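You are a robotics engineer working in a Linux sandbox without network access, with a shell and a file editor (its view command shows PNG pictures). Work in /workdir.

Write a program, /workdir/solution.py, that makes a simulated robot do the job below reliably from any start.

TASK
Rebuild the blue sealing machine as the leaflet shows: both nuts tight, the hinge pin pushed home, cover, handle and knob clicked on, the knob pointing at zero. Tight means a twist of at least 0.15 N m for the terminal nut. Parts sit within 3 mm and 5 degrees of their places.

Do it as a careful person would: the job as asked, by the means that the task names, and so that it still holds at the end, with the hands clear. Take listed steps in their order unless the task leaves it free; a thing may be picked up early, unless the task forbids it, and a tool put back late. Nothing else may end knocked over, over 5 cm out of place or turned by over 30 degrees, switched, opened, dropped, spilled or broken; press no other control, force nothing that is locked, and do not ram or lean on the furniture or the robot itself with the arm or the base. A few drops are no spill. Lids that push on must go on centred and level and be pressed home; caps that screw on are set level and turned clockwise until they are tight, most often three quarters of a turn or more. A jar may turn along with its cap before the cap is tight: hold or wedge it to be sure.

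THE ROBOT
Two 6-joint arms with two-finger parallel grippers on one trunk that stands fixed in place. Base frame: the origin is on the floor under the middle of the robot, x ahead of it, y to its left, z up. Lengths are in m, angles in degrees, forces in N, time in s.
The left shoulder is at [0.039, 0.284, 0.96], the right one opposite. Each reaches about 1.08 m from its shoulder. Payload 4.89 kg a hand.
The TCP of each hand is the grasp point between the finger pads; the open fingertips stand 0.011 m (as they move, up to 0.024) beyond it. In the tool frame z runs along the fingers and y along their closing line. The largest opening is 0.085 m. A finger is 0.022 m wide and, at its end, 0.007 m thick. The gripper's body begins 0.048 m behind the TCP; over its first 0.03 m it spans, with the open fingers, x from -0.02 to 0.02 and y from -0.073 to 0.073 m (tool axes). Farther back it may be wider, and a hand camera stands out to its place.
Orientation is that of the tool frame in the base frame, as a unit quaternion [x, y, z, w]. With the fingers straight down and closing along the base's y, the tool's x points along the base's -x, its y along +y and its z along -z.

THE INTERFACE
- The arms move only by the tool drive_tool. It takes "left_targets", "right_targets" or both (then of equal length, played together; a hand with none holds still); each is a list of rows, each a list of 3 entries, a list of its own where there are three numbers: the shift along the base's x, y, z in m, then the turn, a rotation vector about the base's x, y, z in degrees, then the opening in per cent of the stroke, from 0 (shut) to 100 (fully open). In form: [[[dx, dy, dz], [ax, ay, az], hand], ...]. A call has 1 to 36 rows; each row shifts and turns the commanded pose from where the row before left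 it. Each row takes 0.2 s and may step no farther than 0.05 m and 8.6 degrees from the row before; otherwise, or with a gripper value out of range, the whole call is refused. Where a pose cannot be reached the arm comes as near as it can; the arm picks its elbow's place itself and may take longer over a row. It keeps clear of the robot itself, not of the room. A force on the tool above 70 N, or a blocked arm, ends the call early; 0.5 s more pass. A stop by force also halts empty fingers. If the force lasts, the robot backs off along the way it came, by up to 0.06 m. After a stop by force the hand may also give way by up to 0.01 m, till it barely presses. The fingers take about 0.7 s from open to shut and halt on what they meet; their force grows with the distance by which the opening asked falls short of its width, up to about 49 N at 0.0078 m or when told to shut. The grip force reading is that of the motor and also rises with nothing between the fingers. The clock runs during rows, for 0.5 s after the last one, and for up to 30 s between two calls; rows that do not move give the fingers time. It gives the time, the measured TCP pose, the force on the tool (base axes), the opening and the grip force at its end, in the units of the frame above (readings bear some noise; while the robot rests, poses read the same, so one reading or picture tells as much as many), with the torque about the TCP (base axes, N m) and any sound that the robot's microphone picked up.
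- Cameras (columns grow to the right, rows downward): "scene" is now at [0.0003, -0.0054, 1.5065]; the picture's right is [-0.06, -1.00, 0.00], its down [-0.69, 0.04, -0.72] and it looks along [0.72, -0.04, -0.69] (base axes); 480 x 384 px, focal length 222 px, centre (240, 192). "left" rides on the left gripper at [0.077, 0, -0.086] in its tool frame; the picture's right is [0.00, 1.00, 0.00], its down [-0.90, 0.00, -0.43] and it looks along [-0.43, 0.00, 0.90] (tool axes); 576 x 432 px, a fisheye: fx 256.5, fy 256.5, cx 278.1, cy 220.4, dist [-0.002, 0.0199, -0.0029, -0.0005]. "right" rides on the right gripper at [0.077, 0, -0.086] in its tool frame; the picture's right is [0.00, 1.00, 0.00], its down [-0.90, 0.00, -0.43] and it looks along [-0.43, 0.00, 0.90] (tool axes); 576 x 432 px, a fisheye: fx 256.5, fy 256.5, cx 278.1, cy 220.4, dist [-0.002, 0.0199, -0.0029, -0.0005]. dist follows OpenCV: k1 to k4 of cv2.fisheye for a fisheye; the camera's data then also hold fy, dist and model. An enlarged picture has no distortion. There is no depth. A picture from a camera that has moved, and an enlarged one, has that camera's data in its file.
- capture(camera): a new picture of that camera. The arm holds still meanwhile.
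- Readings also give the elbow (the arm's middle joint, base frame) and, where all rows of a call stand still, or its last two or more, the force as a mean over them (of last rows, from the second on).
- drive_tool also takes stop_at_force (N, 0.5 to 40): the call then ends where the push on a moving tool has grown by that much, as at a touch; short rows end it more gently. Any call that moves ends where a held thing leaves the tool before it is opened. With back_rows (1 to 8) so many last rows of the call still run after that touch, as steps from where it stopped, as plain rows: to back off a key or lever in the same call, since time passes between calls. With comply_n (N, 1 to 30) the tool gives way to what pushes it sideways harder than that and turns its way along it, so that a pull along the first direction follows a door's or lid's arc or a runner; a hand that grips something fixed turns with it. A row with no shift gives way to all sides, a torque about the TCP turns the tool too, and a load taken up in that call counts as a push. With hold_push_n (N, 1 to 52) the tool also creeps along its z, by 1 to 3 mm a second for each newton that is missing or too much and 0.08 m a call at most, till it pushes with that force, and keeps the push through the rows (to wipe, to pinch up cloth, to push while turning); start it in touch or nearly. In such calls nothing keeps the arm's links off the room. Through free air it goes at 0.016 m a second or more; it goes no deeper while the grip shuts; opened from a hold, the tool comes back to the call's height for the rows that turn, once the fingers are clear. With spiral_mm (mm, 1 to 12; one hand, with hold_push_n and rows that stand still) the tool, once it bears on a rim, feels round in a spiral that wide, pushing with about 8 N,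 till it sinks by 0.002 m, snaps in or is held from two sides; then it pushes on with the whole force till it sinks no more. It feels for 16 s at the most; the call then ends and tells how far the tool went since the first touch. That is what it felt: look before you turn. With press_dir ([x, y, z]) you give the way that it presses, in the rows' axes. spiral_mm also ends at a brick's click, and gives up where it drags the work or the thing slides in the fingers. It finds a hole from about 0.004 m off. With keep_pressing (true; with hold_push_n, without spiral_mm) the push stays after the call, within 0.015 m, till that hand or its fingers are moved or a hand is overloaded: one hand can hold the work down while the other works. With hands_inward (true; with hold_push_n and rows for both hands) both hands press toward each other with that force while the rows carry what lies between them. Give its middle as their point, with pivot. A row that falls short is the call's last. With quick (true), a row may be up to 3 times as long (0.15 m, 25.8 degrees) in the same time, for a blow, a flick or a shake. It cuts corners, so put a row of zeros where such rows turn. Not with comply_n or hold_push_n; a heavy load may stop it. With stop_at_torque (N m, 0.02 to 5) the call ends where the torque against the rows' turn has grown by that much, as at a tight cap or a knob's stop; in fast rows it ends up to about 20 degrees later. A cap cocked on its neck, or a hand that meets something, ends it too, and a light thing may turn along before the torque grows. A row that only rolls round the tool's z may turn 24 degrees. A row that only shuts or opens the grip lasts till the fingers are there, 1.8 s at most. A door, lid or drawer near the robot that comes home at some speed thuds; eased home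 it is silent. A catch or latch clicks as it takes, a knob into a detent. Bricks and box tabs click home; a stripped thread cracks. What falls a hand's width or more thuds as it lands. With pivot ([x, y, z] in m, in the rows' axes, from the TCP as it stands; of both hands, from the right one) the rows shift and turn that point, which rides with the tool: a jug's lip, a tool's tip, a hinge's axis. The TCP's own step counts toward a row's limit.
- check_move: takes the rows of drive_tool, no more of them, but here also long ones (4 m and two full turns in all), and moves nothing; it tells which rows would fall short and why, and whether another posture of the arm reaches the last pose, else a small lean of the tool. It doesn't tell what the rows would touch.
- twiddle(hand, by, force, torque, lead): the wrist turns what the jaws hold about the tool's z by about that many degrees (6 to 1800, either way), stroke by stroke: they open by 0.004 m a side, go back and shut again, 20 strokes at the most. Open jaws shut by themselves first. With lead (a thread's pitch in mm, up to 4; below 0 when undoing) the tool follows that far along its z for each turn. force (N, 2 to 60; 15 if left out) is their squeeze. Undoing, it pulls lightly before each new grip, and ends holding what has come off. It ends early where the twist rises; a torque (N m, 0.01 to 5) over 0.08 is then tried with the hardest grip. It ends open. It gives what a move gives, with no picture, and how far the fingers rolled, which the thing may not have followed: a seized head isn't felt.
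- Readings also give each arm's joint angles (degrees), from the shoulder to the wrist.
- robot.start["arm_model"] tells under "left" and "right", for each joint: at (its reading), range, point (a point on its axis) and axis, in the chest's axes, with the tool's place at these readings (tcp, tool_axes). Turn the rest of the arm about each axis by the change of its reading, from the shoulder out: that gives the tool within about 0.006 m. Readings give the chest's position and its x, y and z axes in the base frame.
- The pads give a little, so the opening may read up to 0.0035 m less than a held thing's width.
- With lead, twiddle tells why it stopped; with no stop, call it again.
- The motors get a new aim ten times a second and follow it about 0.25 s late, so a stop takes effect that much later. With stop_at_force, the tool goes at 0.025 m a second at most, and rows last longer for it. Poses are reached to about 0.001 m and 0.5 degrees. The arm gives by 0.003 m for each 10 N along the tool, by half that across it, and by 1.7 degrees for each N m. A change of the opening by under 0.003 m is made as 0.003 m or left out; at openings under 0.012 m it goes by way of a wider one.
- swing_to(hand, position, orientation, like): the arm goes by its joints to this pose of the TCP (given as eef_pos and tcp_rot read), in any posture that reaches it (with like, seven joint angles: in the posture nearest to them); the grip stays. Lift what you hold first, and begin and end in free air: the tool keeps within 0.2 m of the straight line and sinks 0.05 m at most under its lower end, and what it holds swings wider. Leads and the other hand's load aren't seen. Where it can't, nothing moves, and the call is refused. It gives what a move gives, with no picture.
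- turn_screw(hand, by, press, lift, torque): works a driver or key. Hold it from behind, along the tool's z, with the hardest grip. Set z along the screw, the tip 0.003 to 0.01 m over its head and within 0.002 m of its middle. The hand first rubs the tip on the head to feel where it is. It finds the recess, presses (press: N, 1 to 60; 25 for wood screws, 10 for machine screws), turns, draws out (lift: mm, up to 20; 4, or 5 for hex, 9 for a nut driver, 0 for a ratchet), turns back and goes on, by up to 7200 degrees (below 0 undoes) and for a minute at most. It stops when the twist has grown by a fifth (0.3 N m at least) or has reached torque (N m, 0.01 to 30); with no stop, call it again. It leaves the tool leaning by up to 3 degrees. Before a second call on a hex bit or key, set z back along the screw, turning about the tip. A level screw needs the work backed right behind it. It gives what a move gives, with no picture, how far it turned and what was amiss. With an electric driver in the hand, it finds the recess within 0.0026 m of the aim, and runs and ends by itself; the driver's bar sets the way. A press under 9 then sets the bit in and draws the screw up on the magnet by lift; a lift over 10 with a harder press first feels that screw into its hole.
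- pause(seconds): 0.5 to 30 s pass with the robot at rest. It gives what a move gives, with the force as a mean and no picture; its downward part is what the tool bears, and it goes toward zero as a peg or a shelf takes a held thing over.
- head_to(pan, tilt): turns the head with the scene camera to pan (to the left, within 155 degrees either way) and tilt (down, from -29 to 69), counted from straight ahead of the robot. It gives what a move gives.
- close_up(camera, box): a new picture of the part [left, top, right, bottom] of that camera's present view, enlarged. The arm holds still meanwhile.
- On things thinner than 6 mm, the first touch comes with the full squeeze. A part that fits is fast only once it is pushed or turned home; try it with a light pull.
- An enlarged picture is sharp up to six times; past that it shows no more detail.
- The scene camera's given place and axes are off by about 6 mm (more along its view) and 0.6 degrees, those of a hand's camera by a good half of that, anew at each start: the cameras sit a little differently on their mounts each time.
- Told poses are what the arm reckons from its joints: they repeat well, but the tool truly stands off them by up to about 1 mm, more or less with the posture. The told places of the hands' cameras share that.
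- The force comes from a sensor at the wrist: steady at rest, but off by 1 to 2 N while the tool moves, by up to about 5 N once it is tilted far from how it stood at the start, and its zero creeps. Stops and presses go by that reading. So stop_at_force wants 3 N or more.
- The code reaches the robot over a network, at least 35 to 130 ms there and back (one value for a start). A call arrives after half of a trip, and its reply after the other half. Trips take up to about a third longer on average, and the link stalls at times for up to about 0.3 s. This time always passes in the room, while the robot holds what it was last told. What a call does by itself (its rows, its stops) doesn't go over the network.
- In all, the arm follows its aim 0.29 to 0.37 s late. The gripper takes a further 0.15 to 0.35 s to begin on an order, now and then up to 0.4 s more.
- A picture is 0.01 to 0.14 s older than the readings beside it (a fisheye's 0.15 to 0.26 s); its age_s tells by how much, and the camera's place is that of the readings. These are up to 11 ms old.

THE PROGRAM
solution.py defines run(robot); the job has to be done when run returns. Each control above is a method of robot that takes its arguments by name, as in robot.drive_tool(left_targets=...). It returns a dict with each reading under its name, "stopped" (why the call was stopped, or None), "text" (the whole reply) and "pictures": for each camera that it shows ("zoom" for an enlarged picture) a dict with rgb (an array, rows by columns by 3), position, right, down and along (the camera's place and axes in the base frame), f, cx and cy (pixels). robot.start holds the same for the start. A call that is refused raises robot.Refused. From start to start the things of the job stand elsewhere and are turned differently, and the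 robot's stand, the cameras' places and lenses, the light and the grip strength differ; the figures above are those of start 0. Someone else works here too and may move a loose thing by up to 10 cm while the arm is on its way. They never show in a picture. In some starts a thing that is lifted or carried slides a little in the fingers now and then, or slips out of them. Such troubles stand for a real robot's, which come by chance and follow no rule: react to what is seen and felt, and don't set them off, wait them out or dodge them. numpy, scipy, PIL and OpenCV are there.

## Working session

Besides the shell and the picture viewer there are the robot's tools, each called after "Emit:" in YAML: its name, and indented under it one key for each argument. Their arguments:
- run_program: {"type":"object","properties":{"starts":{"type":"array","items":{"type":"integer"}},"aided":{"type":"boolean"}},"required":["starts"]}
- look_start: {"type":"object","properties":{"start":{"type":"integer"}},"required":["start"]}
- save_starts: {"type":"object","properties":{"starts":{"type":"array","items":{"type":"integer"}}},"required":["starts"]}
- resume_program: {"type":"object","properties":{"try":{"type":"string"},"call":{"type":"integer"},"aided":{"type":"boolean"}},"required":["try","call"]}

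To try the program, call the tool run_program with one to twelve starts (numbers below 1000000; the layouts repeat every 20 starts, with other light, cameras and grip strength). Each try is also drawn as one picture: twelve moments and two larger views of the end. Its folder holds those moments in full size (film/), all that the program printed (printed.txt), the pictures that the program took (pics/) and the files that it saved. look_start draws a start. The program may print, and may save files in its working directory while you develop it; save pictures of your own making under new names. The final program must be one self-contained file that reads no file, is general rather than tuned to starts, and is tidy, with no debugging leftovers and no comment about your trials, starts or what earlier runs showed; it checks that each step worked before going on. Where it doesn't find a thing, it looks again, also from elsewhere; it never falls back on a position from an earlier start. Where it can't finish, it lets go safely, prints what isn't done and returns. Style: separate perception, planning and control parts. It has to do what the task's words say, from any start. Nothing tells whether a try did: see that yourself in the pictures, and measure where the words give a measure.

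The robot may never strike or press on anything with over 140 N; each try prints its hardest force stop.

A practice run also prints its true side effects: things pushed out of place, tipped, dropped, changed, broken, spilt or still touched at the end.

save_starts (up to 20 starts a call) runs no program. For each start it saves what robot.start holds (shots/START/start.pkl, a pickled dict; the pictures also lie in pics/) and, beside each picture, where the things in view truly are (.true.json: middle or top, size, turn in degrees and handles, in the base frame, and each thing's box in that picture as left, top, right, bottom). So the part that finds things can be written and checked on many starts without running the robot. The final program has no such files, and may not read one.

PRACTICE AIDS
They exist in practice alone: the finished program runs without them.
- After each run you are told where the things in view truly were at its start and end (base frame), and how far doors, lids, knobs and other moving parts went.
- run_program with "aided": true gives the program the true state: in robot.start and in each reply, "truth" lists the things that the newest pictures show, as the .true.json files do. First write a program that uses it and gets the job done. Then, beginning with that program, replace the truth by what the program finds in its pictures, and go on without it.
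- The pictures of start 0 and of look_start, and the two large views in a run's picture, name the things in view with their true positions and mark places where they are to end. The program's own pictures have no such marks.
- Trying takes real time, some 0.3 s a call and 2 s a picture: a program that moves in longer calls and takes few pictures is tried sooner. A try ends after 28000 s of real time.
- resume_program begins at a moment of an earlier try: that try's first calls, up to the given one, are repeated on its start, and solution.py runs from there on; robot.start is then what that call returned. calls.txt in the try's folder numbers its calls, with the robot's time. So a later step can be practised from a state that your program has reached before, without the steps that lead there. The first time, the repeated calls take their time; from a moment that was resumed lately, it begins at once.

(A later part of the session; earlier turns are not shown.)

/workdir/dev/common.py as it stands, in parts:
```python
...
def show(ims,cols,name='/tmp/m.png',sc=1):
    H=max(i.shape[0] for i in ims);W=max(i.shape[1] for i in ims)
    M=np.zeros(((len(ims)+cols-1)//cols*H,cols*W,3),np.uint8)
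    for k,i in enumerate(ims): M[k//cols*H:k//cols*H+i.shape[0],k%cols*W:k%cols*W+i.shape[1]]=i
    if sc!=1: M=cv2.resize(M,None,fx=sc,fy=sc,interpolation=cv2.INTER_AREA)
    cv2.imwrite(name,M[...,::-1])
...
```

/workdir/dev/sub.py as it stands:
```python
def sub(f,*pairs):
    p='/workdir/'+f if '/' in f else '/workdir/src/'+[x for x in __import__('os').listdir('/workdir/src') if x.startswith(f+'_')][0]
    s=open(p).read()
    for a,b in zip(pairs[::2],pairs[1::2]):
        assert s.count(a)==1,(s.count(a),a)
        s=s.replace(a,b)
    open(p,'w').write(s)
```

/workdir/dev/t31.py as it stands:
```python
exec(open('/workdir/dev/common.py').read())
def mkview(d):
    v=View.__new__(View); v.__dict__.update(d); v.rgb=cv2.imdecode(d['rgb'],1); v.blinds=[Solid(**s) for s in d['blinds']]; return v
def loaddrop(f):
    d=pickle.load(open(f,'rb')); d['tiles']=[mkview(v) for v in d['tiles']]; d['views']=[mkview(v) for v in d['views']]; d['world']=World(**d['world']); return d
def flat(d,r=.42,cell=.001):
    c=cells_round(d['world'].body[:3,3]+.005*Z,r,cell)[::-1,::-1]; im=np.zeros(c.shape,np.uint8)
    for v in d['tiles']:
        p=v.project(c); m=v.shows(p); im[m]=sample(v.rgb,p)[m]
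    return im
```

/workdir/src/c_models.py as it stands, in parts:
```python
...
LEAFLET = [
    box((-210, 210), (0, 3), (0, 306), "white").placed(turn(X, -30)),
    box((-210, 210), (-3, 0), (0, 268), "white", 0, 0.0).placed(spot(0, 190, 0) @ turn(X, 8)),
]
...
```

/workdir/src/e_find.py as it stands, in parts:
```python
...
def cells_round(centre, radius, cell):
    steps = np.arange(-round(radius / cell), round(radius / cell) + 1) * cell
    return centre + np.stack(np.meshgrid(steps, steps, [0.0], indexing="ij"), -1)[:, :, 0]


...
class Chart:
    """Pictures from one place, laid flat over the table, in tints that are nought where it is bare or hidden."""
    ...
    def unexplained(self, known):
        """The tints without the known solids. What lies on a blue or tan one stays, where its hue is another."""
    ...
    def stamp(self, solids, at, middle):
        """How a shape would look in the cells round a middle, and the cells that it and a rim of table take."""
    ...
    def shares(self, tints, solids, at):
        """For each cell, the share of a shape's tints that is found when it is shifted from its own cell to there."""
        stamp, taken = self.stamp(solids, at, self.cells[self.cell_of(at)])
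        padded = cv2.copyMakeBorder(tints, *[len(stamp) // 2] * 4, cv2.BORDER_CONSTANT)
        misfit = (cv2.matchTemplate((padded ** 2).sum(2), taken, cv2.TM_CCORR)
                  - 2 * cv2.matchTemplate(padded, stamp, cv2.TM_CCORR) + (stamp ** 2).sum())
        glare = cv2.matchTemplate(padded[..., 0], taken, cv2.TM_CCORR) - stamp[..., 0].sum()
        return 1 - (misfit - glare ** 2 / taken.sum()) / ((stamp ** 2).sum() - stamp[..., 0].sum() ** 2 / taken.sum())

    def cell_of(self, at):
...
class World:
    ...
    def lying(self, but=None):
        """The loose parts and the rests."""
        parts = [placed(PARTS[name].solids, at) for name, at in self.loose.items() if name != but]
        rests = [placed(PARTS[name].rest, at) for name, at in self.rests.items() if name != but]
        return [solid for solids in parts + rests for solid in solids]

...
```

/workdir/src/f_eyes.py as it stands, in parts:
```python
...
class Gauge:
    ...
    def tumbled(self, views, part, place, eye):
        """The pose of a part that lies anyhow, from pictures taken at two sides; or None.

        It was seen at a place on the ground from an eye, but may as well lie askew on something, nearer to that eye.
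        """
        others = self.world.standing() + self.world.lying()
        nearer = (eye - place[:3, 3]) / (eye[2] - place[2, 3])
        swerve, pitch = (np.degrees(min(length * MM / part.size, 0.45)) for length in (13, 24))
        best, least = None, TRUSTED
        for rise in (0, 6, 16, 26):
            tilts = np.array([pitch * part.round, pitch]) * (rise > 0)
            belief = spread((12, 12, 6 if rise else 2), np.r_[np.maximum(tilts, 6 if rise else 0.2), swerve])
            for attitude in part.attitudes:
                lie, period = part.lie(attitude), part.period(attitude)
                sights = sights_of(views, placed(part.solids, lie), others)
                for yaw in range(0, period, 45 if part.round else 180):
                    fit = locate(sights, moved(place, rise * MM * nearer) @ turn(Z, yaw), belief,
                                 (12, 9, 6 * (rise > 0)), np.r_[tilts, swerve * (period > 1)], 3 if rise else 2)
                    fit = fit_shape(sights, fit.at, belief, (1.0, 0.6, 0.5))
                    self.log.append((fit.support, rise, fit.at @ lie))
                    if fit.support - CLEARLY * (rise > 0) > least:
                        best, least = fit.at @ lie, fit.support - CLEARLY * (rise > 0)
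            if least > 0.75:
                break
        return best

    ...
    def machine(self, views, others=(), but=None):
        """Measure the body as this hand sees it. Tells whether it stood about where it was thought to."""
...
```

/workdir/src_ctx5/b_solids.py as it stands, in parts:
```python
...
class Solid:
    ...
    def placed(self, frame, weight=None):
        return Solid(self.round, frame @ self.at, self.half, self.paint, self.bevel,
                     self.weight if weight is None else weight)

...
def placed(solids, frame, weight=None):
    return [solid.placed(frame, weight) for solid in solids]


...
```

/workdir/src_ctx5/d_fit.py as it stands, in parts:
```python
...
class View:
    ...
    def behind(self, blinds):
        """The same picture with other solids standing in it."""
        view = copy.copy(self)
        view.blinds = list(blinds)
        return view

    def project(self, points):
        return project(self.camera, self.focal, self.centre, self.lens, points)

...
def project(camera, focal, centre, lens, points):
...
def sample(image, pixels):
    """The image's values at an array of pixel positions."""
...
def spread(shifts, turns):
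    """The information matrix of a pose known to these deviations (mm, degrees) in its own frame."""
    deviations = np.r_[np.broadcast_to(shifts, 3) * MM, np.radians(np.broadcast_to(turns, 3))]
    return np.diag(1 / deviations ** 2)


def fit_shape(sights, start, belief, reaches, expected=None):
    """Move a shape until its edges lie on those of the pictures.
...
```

```bash
cd /workdir && kill -- -$(cat /tmp/bash_jobs.1000/745f2bc0eb74/pid); cat > /tmp/a.py <<'E'
exec(open('/workdir/dev/t31.py').read())
ims=[];b=[]
for s,n in ((19,'bar'),(9,'bar'),(19,'cover'),(19,'knob'),(17,'knob'),(5,'knob'),(17,'strip')):
    d=loaddrop(f'/workdir/runs/037_start{s}/drop_{n}.pkl'); W=d['world']; C=np.array(d['truth']['centre']); v=d['views'][0]
    ch=Chart([v.behind(v.blinds+placed(LEAFLET,W.leaflet))],np.r_[C[:2],W.table],.15); T=ch.unexplained(W.machine()+W.lying())
    ims.append(sample(v.rgb,v.project(cells_round(ch.centre+.01*Z,.15,.00128)))); b.append(cv2.resize(np.clip(128+110*T[...,[1,0,2]],0,255).astype(np.uint8),(235,235),interpolation=0))
show(ims+b,7)
E
python3 /tmp/a.py
```

```text
(no output)
```

View /tmp/m.png

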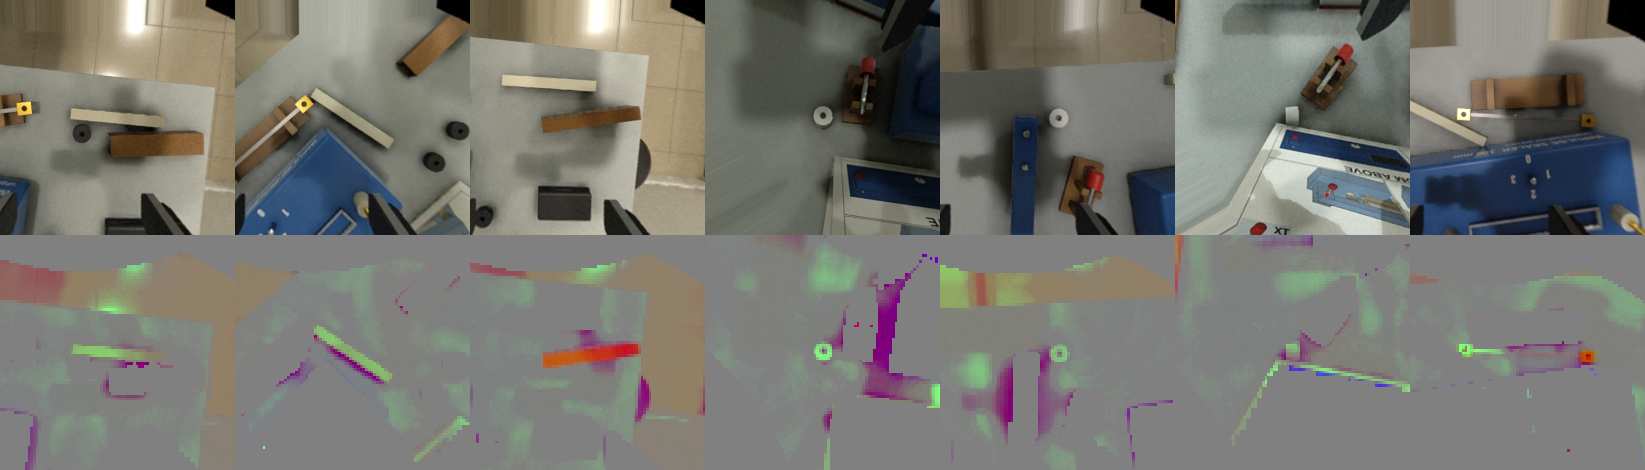

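```bash
cd /workdir && python3 - <<'E'
exec(open('/workdir/dev/sub.py').read())
sub('e','''        misfit = (cv2.matchTemplate((padded ** 2).sum(2), taken, cv2.TM_CCORR)
                  - 2 * cv2.matchTemplate(padded, stamp, cv2.TM_CCORR) + (stamp ** 2).sum())
        glare = cv2.matchTemplate(padded[..., 0], taken, cv2.TM_CCORR) - stamp[..., 0].sum()
        return 1 - (misfit - glare ** 2 / taken.sum()) / ((stamp ** 2).sum() - stamp[..., 0].sum() ** 2 / taken.sum())
''','''        if stamp[..., 0].sum() > 0:
            padded[..., 0] = np.maximum(padded[..., 0], 0)
        stamp[..., 0] -= taken * stamp[..., 0].sum() / taken.sum()
        squares, glare = (cv2.matchTemplate(values, taken, cv2.TM_CCORR) for values in ((padded ** 2).sum(2), padded[..., 0]))
        found, sought = squares - glare ** 2 / taken.sum(), (stamp ** 2).sum()
        common = cv2.matchTemplate(padded, stamp, cv2.TM_CCORR)
        gain = np.clip(common / sought, 1, 2)
        return 1 - (found - 2 * gain * common + gain ** 2 * sought) / np.maximum(gain ** 2 * sought, 0.7 * found)
''')
sub('f','''            tilts = np.array([pitch * part.round, pitch]) * (rise > 0)
            belief = spread((12, 12, 6 if rise else 2), np.r_[np.maximum(tilts, 6 if rise else 0.2), swerve])
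''','''            belief = spread((12, 12, 6), (10, pitch, swerve)) if rise else spread((12, 12, 2), (0.2, 0.2, swerve))
''','''np.r_[tilts, swerve * (period > 1)], 3 if rise else 2)
                    fit = fit_shape(sights, fit.at, belief, (1.0, 0.6, 0.5))
''','''(0, pitch * (rise > 0 and not part.round), swerve * (period > 1)), 2.5)
''')
E
export OMP_NUM_THREADS=1 OPENBLAS_NUM_THREADS=1; cat dev/t13.py | head -40; timeout 560 python3 dev/t33.py bar cover knob _nut strip handle
```

```text
import glob,pickle,json,sys,time
for f in ['a_geometry','b_solids','c_models','d_fit','e_find']: exec(compile(open('/workdir/src/%s.py'%f).read(),f,'exec'))
np.set_printoptions(suppress=True,precision=2,linewidth=200)
N={'knob':'knob','bar':'bar','cover':'cover','handle':'handle','arm':'pressing','first nut':'nut','second nut':'nut','strip':'heating','pin':'hinge pin'}
ims=[]; MM_=[]
def MERIT(f,m): MM_.append((m,f.support))
for s in map(int,sys.argv[1:]):
    L=pickle.load(open('/workdir/runs/008_start%d/log.pkl'%s,'rb')); t0=time.time()
    full=View(L['full']); W=World()
    MM_.clear(); B=Chart([full],np.array([.75,0,.73]),.5,.007).seek(BODY,360,least=0.0); vs=[View(p) for p in L['scene']]
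    bm=sorted(MM_)[::-1][:2]; B=fit_body(vs[:1],B)
    W.body=level(B.at); b=L['T']['sealing machine body']; off=W.body[:3,3]-[*b['centre'][:2],.73]
    W.leaflet=find_leaflet([full]+vs,W.body); t1=time.time()
    out='%d body %.2f %s %.0f'%(s,B.support,(off*1000).round(),wrap(heading(W.body)-b['yaw']))
    out+=' bm '+'/'.join('%.0f'%(m*10) for m,_ in bm); l=L['T'].get('leaflet')
    if l: out+=' leaf %s %.0f'%(((apply(W.leaflet,[0,.0965,0])-off-l['centre'])[:2]*1000).round(),wrap(heading(W.leaflet)-l['yaw']))
    C=Chart([v.behind(W.standing()) for v in vs],W.body[:3,3],.55)
    for n,p in sorted(PARTS.items(),key=lambda q:-np.ptp(corners_of(q[1].solids),axis=0).max()):
        MM_.clear(); ok=W.find(p,C); MM_.sort(reverse=True); q='/'.join('%.0f'%(m*10) for m,_ in MM_[:2])
        if ok:
            A=W.loose[n]; t=min((t for k,t in L['T'].items() if N[n] in k),key=lambda t:np.linalg.norm(A[:2,3]-t['centre'][:2]))
            out+=' | %s %.0f %.0f'%(n[:4],np.linalg.norm(A[:2,3]-off[:2]-t['centre'][:2])*1000,0 if 'nut' in n else wrap(2*(heading(A)-t['yaw']))/2 if len(p.alike)==2 else wrap(heading(A)-t['yaw']))+' '+q
        else: out+=' | %s NONE '%n+q
    print(out,'t %.0f %.0f'%(t1-t0,time.time()-t1),flush=True)
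    im=np.clip(128+100*np.dstack([C.tints[...,0]+C.tints[...,1],C.tints[...,0],C.tints[...,0]+C.tints[...,2]]),0,255).astype(np.uint8)
    for p in C.clutter(W.lying()): im[tuple(((p-C.cells[0,0])[:2]/C.cell).round().astype(int))]=(255,0,255)
    ims.append(im[::-1,::-1])
cv2.imwrite('/tmp/m%s.png'%sys.argv[1],np.hstack(ims)[...,::-1])
16 bar 180 | 1.45@1 | sup 0.77 rise 0 tilt 0 err 2  sup 0.60 rise 0 tilt 90 err 2 2+1s
9 bar 0 | 1.80@1 | sup 0.85 rise 0 tilt 0 err 2  sup 0.56 rise 0 tilt 90 err 3 2+1s
17 bar 90 | 1.86@1 0.76@173 0.67@53 | sup 0.98 rise 0 tilt 90 err 1  sup 0.63 rise 0 tilt 0 err 2 2+1s
19 bar 0 | 1.29@1 | sup 0.92 rise 6 tilt 8 err 2  sup 0.61 rise 0 tilt 90 err 2 2+6s
15 bar 0 | 1.63@1 0.64@53 | sup 0.81 rise 0 tilt 0 err 1  sup 0.60 rise 0 tilt 90 err 3 2+1s
16 cover 0 | 1.72@1 0.92@98 0.82@114 | sup 0.90 rise 0 tilt 0 err 1  sup 0.53 rise 0 tilt 90 err 7 3+1s
19 cover 90 | 1.63@3 0.78@104 0.61@83 | sup 0.83 rise 0 tilt 90 err 1  sup 0.41 rise 0 tilt 0 err 9 2+1s
5 cover 0 | 1.89@1 0.81@159 0.74@135 | sup 0.80 rise 0 tilt 0 err 1  sup 0.48 rise 0 tilt 90 err 9 2+1s
16 knob 180 | 1.59@1 0.81@117 0.77@64 | sup 0.66 rise 0 tilt 180 err 2  sup 0.56 rise 0 tilt 0 err 2 9+12s
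5 handle 0 | 1.48@1 0.84@124 0.66@149 | sup 0.74 rise 0 tilt 0 err 1  sup 0.73 rise 0 tilt 180 err 3 2+23s
19 knob 180 | 1.59@1 0.83@129 | sup 0.46 rise 0 tilt 0 err 1  sup 0.46 rise 0 tilt 180 err 1 4+11s
10 knob 0 | 1.31@0 | sup 0.38 rise 0 tilt 0 err 2  sup 0.43 rise 6 tilt 169 err 2 8+11s
9 knob 101 | 1.45@1 0.67@80 | sup 0.44 rise 0 tilt 90 err 3  sup 0.30 rise 0 tilt 0 err 3 4+10s
17 knob 180 | 1.46@0 0.82@123 0.66@110 | sup 0.64 rise 0 tilt 180 err 1  sup 0.56 rise 0 tilt 0 err 1 4+12s
5 knob 90 |  6+0s
18 knob 180 | 1.36@1 | sup 0.59 rise 0 tilt 0 err 1  sup 0.58 rise 0 tilt 180 err 1 4+11s
15 knob 90 | 1.72@1 | sup 0.75 rise 0 tilt 90 err 0  sup 0.28 rise 0 tilt 0 err 5 4+2s
16 first_nut 90 | 1.49@2 0.81@144 | sup 0.54 rise 0 tilt 90 err 1  sup 0.28 rise 0 tilt 180 err 5 4+12s
16 second_nut 180 | 1.40@1 0.63@62 | sup 0.61 rise 0 tilt 180 err 0  sup 0.58 rise 0 tilt 0 err 3 5+12s
19 first_nut 0 | 1.37@1 1.11@92 0.88@126 | sup 0.63 rise 0 tilt 0 err 1  sup 0.48 rise 0 tilt 180 err 4 9+13s
19 second_nut 180 | 1.27@0 0.99@3 0.83@154 | sup 0.67 rise 0 tilt 0 err 4  sup 0.65 rise 0 tilt 180 err 0 6+13s
18 first_nut 180 | 1.62@0 | sup 0.71 rise 0 tilt 0 err 3  sup 0.68 rise 0 tilt 180 err 1 6+13s
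18 second_nut 180 | 1.35@0 | sup 0.70 rise 0 tilt 180 err 1  sup 0.67 rise 0 tilt 0 err 4 6+13s
5 second_nut 20 | 0.89@3 0.67@169 0.60@94 | sup 0.78 rise 26 tilt 19 err 1  sup 0.39 rise 16 tilt 161 err 3 4+11s
5 first_nut 90 | 1.12@2 0.66@89 0.61@132 | sup 0.67 rise 0 tilt 90 err 1  sup 0.31 rise 0 tilt 180 err 6 6+13s
15 first_nut 0 | 1.47@1 0.62@98 | sup 0.75 rise 0 tilt 0 err 1  sup 0.52 rise 0 tilt 180 err 4 5+3s
16 strip 0 | 1.40@1 1.04@165 0.87@111 | sup 0.77 rise 0 tilt 0 err 0 1+0s
19 strip 0 | 1.47@3 1.12@112 0.98@154 | sup 0.79 rise 0 tilt 0 err 1 2+0s
9 strip 6 | 1.03@124 0.94@155 0.90@59 2+0s
17 strip 0 | 0.68@80 0.68@105 1+0s
18 strip 90 |  1+0s
5 strip 90 |  2+0s
15 second_nut 180 | 0.76@81 0.75@3 0.63@138 | sup 0.57 rise 0 tilt 0 err 3  sup 0.63 rise 6 tilt 179 err 1 9+12s
```

```bash
cd /workdir; ls; wc -l src/*.py
```

```text
build.sh
dev
lg
pics
runs
shots
solution.py
src
src_ctx5
src_old
start0
    91 src/a_geometry.py
   164 src/b_solids.py
   255 src/c_models.py
   211 src/d_fit.py
   243 src/e_find.py
   177 src/f_eyes.py
   359 src/g_plan.py
   196 src/h_control.py
   524 src/i_task.py
  2220 total
```

```bash
cd /workdir; cat src/a_geometry.py src/b_solids.py
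```

```text
import copy
import itertools
from dataclasses import dataclass, field, replace

import cv2
import numpy as np
from scipy.spatial import cKDTree
from scipy.spatial.transform import Rotation

MM = 0.001
HANDS = ("left", "right")
X, Y, Z = np.eye(3)


# ======================================================================
# Geometry: a pose is a 4 x 4 matrix, lengths are in m, angles in degrees
# ======================================================================

def unit(v):
    v = np.asarray(v, float)
    return v / np.maximum(np.linalg.norm(v, axis=-1, keepdims=True), 1e-12)


def pose(position=(0, 0, 0), rotation=None):
    matrix = np.eye(4)
    matrix[:3, 3] = position
    if rotation is not None:
        matrix[:3, :3] = rotation
    return matrix


def shift(x=0.0, y=0.0, z=0.0):
    return pose((x, y, z))


def turn(axis, degrees):
    return pose(rotation=cv2.Rodrigues(np.radians(degrees) * np.asarray(axis, float))[0])


def inverse(matrix):
    return pose(-matrix[:3, :3].T @ matrix[:3, 3], matrix[:3, :3].T)


def apply(matrix, points):
    return np.asarray(points, float) @ matrix[:3, :3].T + matrix[:3, 3]


def nudge(step):
    """The pose of a small step: a shift in m, then a rotation vector in radians."""
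    return pose(step[:3], cv2.Rodrigues(np.asarray(step[3:], float))[0])


def step_of(matrix):
    """The reverse of nudge."""
    return np.r_[matrix[:3, 3], Rotation.from_matrix(matrix[:3, :3]).as_rotvec()]


def apart(a, b):
    """The distance and the angle between two poses."""
    step = step_of(inverse(a) @ b)
    return np.linalg.norm(step[:3]), np.degrees(np.linalg.norm(step[3:]))


def heading(matrix):
    return np.degrees(np.arctan2(matrix[1, 0], matrix[0, 0]))


def level(matrix):
    """The upright pose with the same place and heading."""
    return pose(matrix[:3, 3]) @ turn(Z, heading(matrix))


def wrap(degrees):
    return (degrees + 180.0) % 360.0 - 180.0


def grid(*spans):
    """Every combination of the given values, a row each."""
    return np.array(list(itertools.product(*spans)), float)


def between(a, b, share):
    """The pose that share of the way from a to b."""
    return a @ nudge(share * step_of(inverse(a) @ b))


def moved(matrix, offset):
    """The same pose shifted along the base's axes."""
    return pose(offset) @ matrix


# ======================================================================
# Shapes: boxes and cylinders, their outlines and what a ray meets
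# ======================================================================

@dataclass
class Solid:
    """A box, or a cylinder along its own z. Its edges count in a fit by their weight."""
    round: bool
    at: np.ndarray
    half: np.ndarray
    paint: str
    bevel: float = 0.0
    weight: float = 1.0

    def placed(self, frame, weight=None):
        return Solid(self.round, frame @ self.at, self.half, self.paint, self.bevel,
                     self.weight if weight is None else weight)

    def distance(self, points):
        """Signed distance of points from the surface."""
        local = (points - self.at[:3, 3]) @ self.at[:3, :3]
        if self.round:
            out = np.stack([np.hypot(local[..., 0], local[..., 1]) - self.half[0],
                            np.abs(local[..., 2]) - self.half[2]], -1)
        else:
            out = np.abs(local) - self.half
        return np.linalg.norm(np.maximum(out, 0), axis=-1) + np.minimum(out.max(-1), 0)

    def hit(self, eye, rays):
        """How far each ray goes until it enters (inf if never), and the surface's normal there."""
        start = (eye - self.at[:3, 3]) @ self.at[:3, :3]
        way = rays @ self.at[:3, :3]
        way = np.where(np.abs(way) < 1e-9, 1e-9, way)
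        middle, spread = -start / way, self.half / np.abs(way)
        near, far = middle - spread, middle + spread
        if self.round:
            a = way[:, 0] ** 2 + way[:, 1] ** 2
            b = way[:, :2] @ start[:2]
            square = b * b - a * (start[:2] @ start[:2] - self.half[0] ** 2)
            root = np.sqrt(np.maximum(square, 0))
            near[:, :2] = np.where(square > 0, (-b - root) / a, np.inf)[:, None]
            far[:, :2] = ((-b + root) / a)[:, None]
        enter = near.max(1)
        met = (enter < far.min(1)) & (enter > 0)
        normals = np.eye(3)[near.argmax(1)]
        if self.round:
            wall = met & (normals[:, 2] == 0)
            normals[wall] = unit((start + enter[wall, None] * way[wall]) * (X + Y))
        return np.where(met, enter, np.inf), normals @ self.at[:3, :3].T

    def edges(self, eye, spacing):
        """Points, with tangents, on the edges that face the eye."""
        eye = (eye - self.at[:3, 3]) @ self.at[:3, :3]
        core = self.half - self.bevel
        lines = []
        if self.round:
            count = int(np.clip(2 * np.pi * core[0] / spacing, 20, 90))
            angle = (np.arange(count) + 0.5) * 2 * np.pi / count
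            out = np.c_[np.cos(angle), np.sin(angle), 0 * angle]
            for sign in (-1, 1):
                lines.append((out * core[0] + sign * core[2] * Z, np.cross(Z, out), out, sign * Z + 0 * out))
            away = np.hypot(eye[0], eye[1])
            if away > self.half[0] and core[2] > MM:
                along = _spaced(core[2], spacing)[:, None] * Z
                for sign in (-1, 1):
                    angle = np.arctan2(eye[1], eye[0]) + sign * np.arccos(self.half[0] / away)
                    sides = [np.array([np.cos(angle + a), np.sin(angle + a), 0]) + 0 * along for a in (-0.5, 0, 0.5)]
                    lines.append((along + sides[1] * core[0], Z + 0 * along, sides[0], sides[2]))
        else:
            for k, (a, b, c) in enumerate(((X, Y, Z), (Y, Z, X), (Z, X, Y))):
                along = _spaced(core[k], spacing)[:, None] * a
                for s, t in itertools.product((-1, 1), repeat=2):
                    lines.append((along + (s * b + t * c) * core, a + 0 * along, s * b + 0 * along, t * c + 0 * along))
        points, tangents, first, second = (np.concatenate(column) for column in zip(*lines))
        sight = eye - points
        seen = [(face * sight).sum(1) > self.bevel for face in (first, second)]
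        rim = seen[0] != seen[1]
        keep = rim | (seen[0] & seen[1] & (self.bevel < 0.8 * MM))
        corner = unit(first + second)
        side = unit(np.cross(tangents, sight))
        side *= np.sign((side * corner).sum(1))[:, None]
        points = points + self.bevel * np.where(rim[:, None], side, corner)
        return apply(self.at, points[keep]), tangents[keep] @ self.at[:3, :3].T


def _spaced(half, spacing):
    count = int(np.clip(2 * half / spacing, 0 if half < MM else 2, 60))
    return ((np.arange(count) + 0.5) / max(count, 1) * 2 - 1) * half


def box(x, y, z, paint, bevel=0.0, weight=1.0):
    """A box from its spans in mm."""
    spans = np.array([x, y, z], float) * MM
    return Solid(False, pose(spans.mean(1)), np.abs(spans[:, 1] - spans[:, 0]) / 2, paint, bevel * MM, weight)


def post(x, y, z, diameter, paint, bevel=0.0, weight=1.0):
    """An upright cylinder, in mm."""
    half = np.array([diameter, diameter, z[1] - z[0]]) * MM / 2
    return Solid(True, shift(x * MM, y * MM, np.mean(z) * MM), half, paint, bevel * MM, weight)


def rod(x, y, z, diameter, paint, bevel=0.0, weight=1.0):
    """A cylinder that lies along y, in mm."""
    half = np.array([diameter, diameter, abs(y[1] - y[0])]) * MM / 2
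    return Solid(True, shift(x * MM, np.mean(y) * MM, z * MM) @ turn(X, -90), half, paint, bevel * MM, weight)


def placed(solids, frame, weight=None):
    return [solid.placed(frame, weight) for solid in solids]


def corners_of(solids, margin=0.0):
    """The corners of the box round the solids."""
    signs = grid((-1, 1), (-1, 1), (-1, 1))
    points = np.concatenate([apply(solid.at, signs * solid.half) for solid in solids])
    return grid(*zip(points.min(0) - margin, points.max(0) + margin))


def cast(solids, eye, rays):
    """For each ray: the distance to the first solid, that solid's number (-1 for none) and its normal."""
    depth = np.full(len(rays), np.inf)
    index = np.full(len(rays), -1)
    face = np.zeros((len(rays), 3))
    for number, solid in enumerate(solids):
        reach, side = solid.hit(eye, rays)
        nearer = reach < depth - 1e-6
        depth[nearer], index[nearer], face[nearer] = reach[nearer], number, side[nearer]
    return depth, index, face


@dataclass
class Outline:
    """Visible edge points of a shape, in the shape's frame."""
    points: np.ndarray
    tangents: np.ndarray
    weights: np.ndarray
    owners: np.ndarray


def outline(solids, eye, spacing, others=()):
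    """The edges of solids that the eye sees, where the others do not hide them."""
    rows = []
    for number, solid in enumerate(solids):
        if solid.weight > 0:
            points, tangents = solid.edges(eye, spacing)
            rows.append((points, tangents, np.full(len(points), solid.weight), np.full(len(points), number)))
    points, tangents, weights, owners = (np.concatenate(column) for column in zip(*rows))
    sight = points - eye
    reach = np.linalg.norm(sight, axis=1)
    side = unit(np.cross(tangents, sight))
    scene = list(solids) + list(others)
    paints = np.array([solid.paint for solid in scene] + [""])
    (depth_a, solid_a, face_a), (depth_b, solid_b, face_b) = (
        cast(scene, eye, unit(sight + sign * 0.25 * MM * side)) for sign in (-1, 1))
    own = (solid_a == owners) | (solid_b == owners)
    hidden = ((solid_a != owners) & (depth_a < reach - MM)) | ((solid_b != owners) & (depth_b < reach - MM))
    level = np.abs(np.minimum(depth_a, 9) - np.minimum(depth_b, 9)) < 2 * MM
    flush = np.abs((face_a * face_b).sum(1)) > 0.95
    seam = (paints[solid_a] == paints[solid_b]) & flush & level & (solid_a != solid_b)
    keep = own & ~hidden & ~seam
    return Outline(points[keep], tangents[keep], weights[keep], owners[keep])
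```

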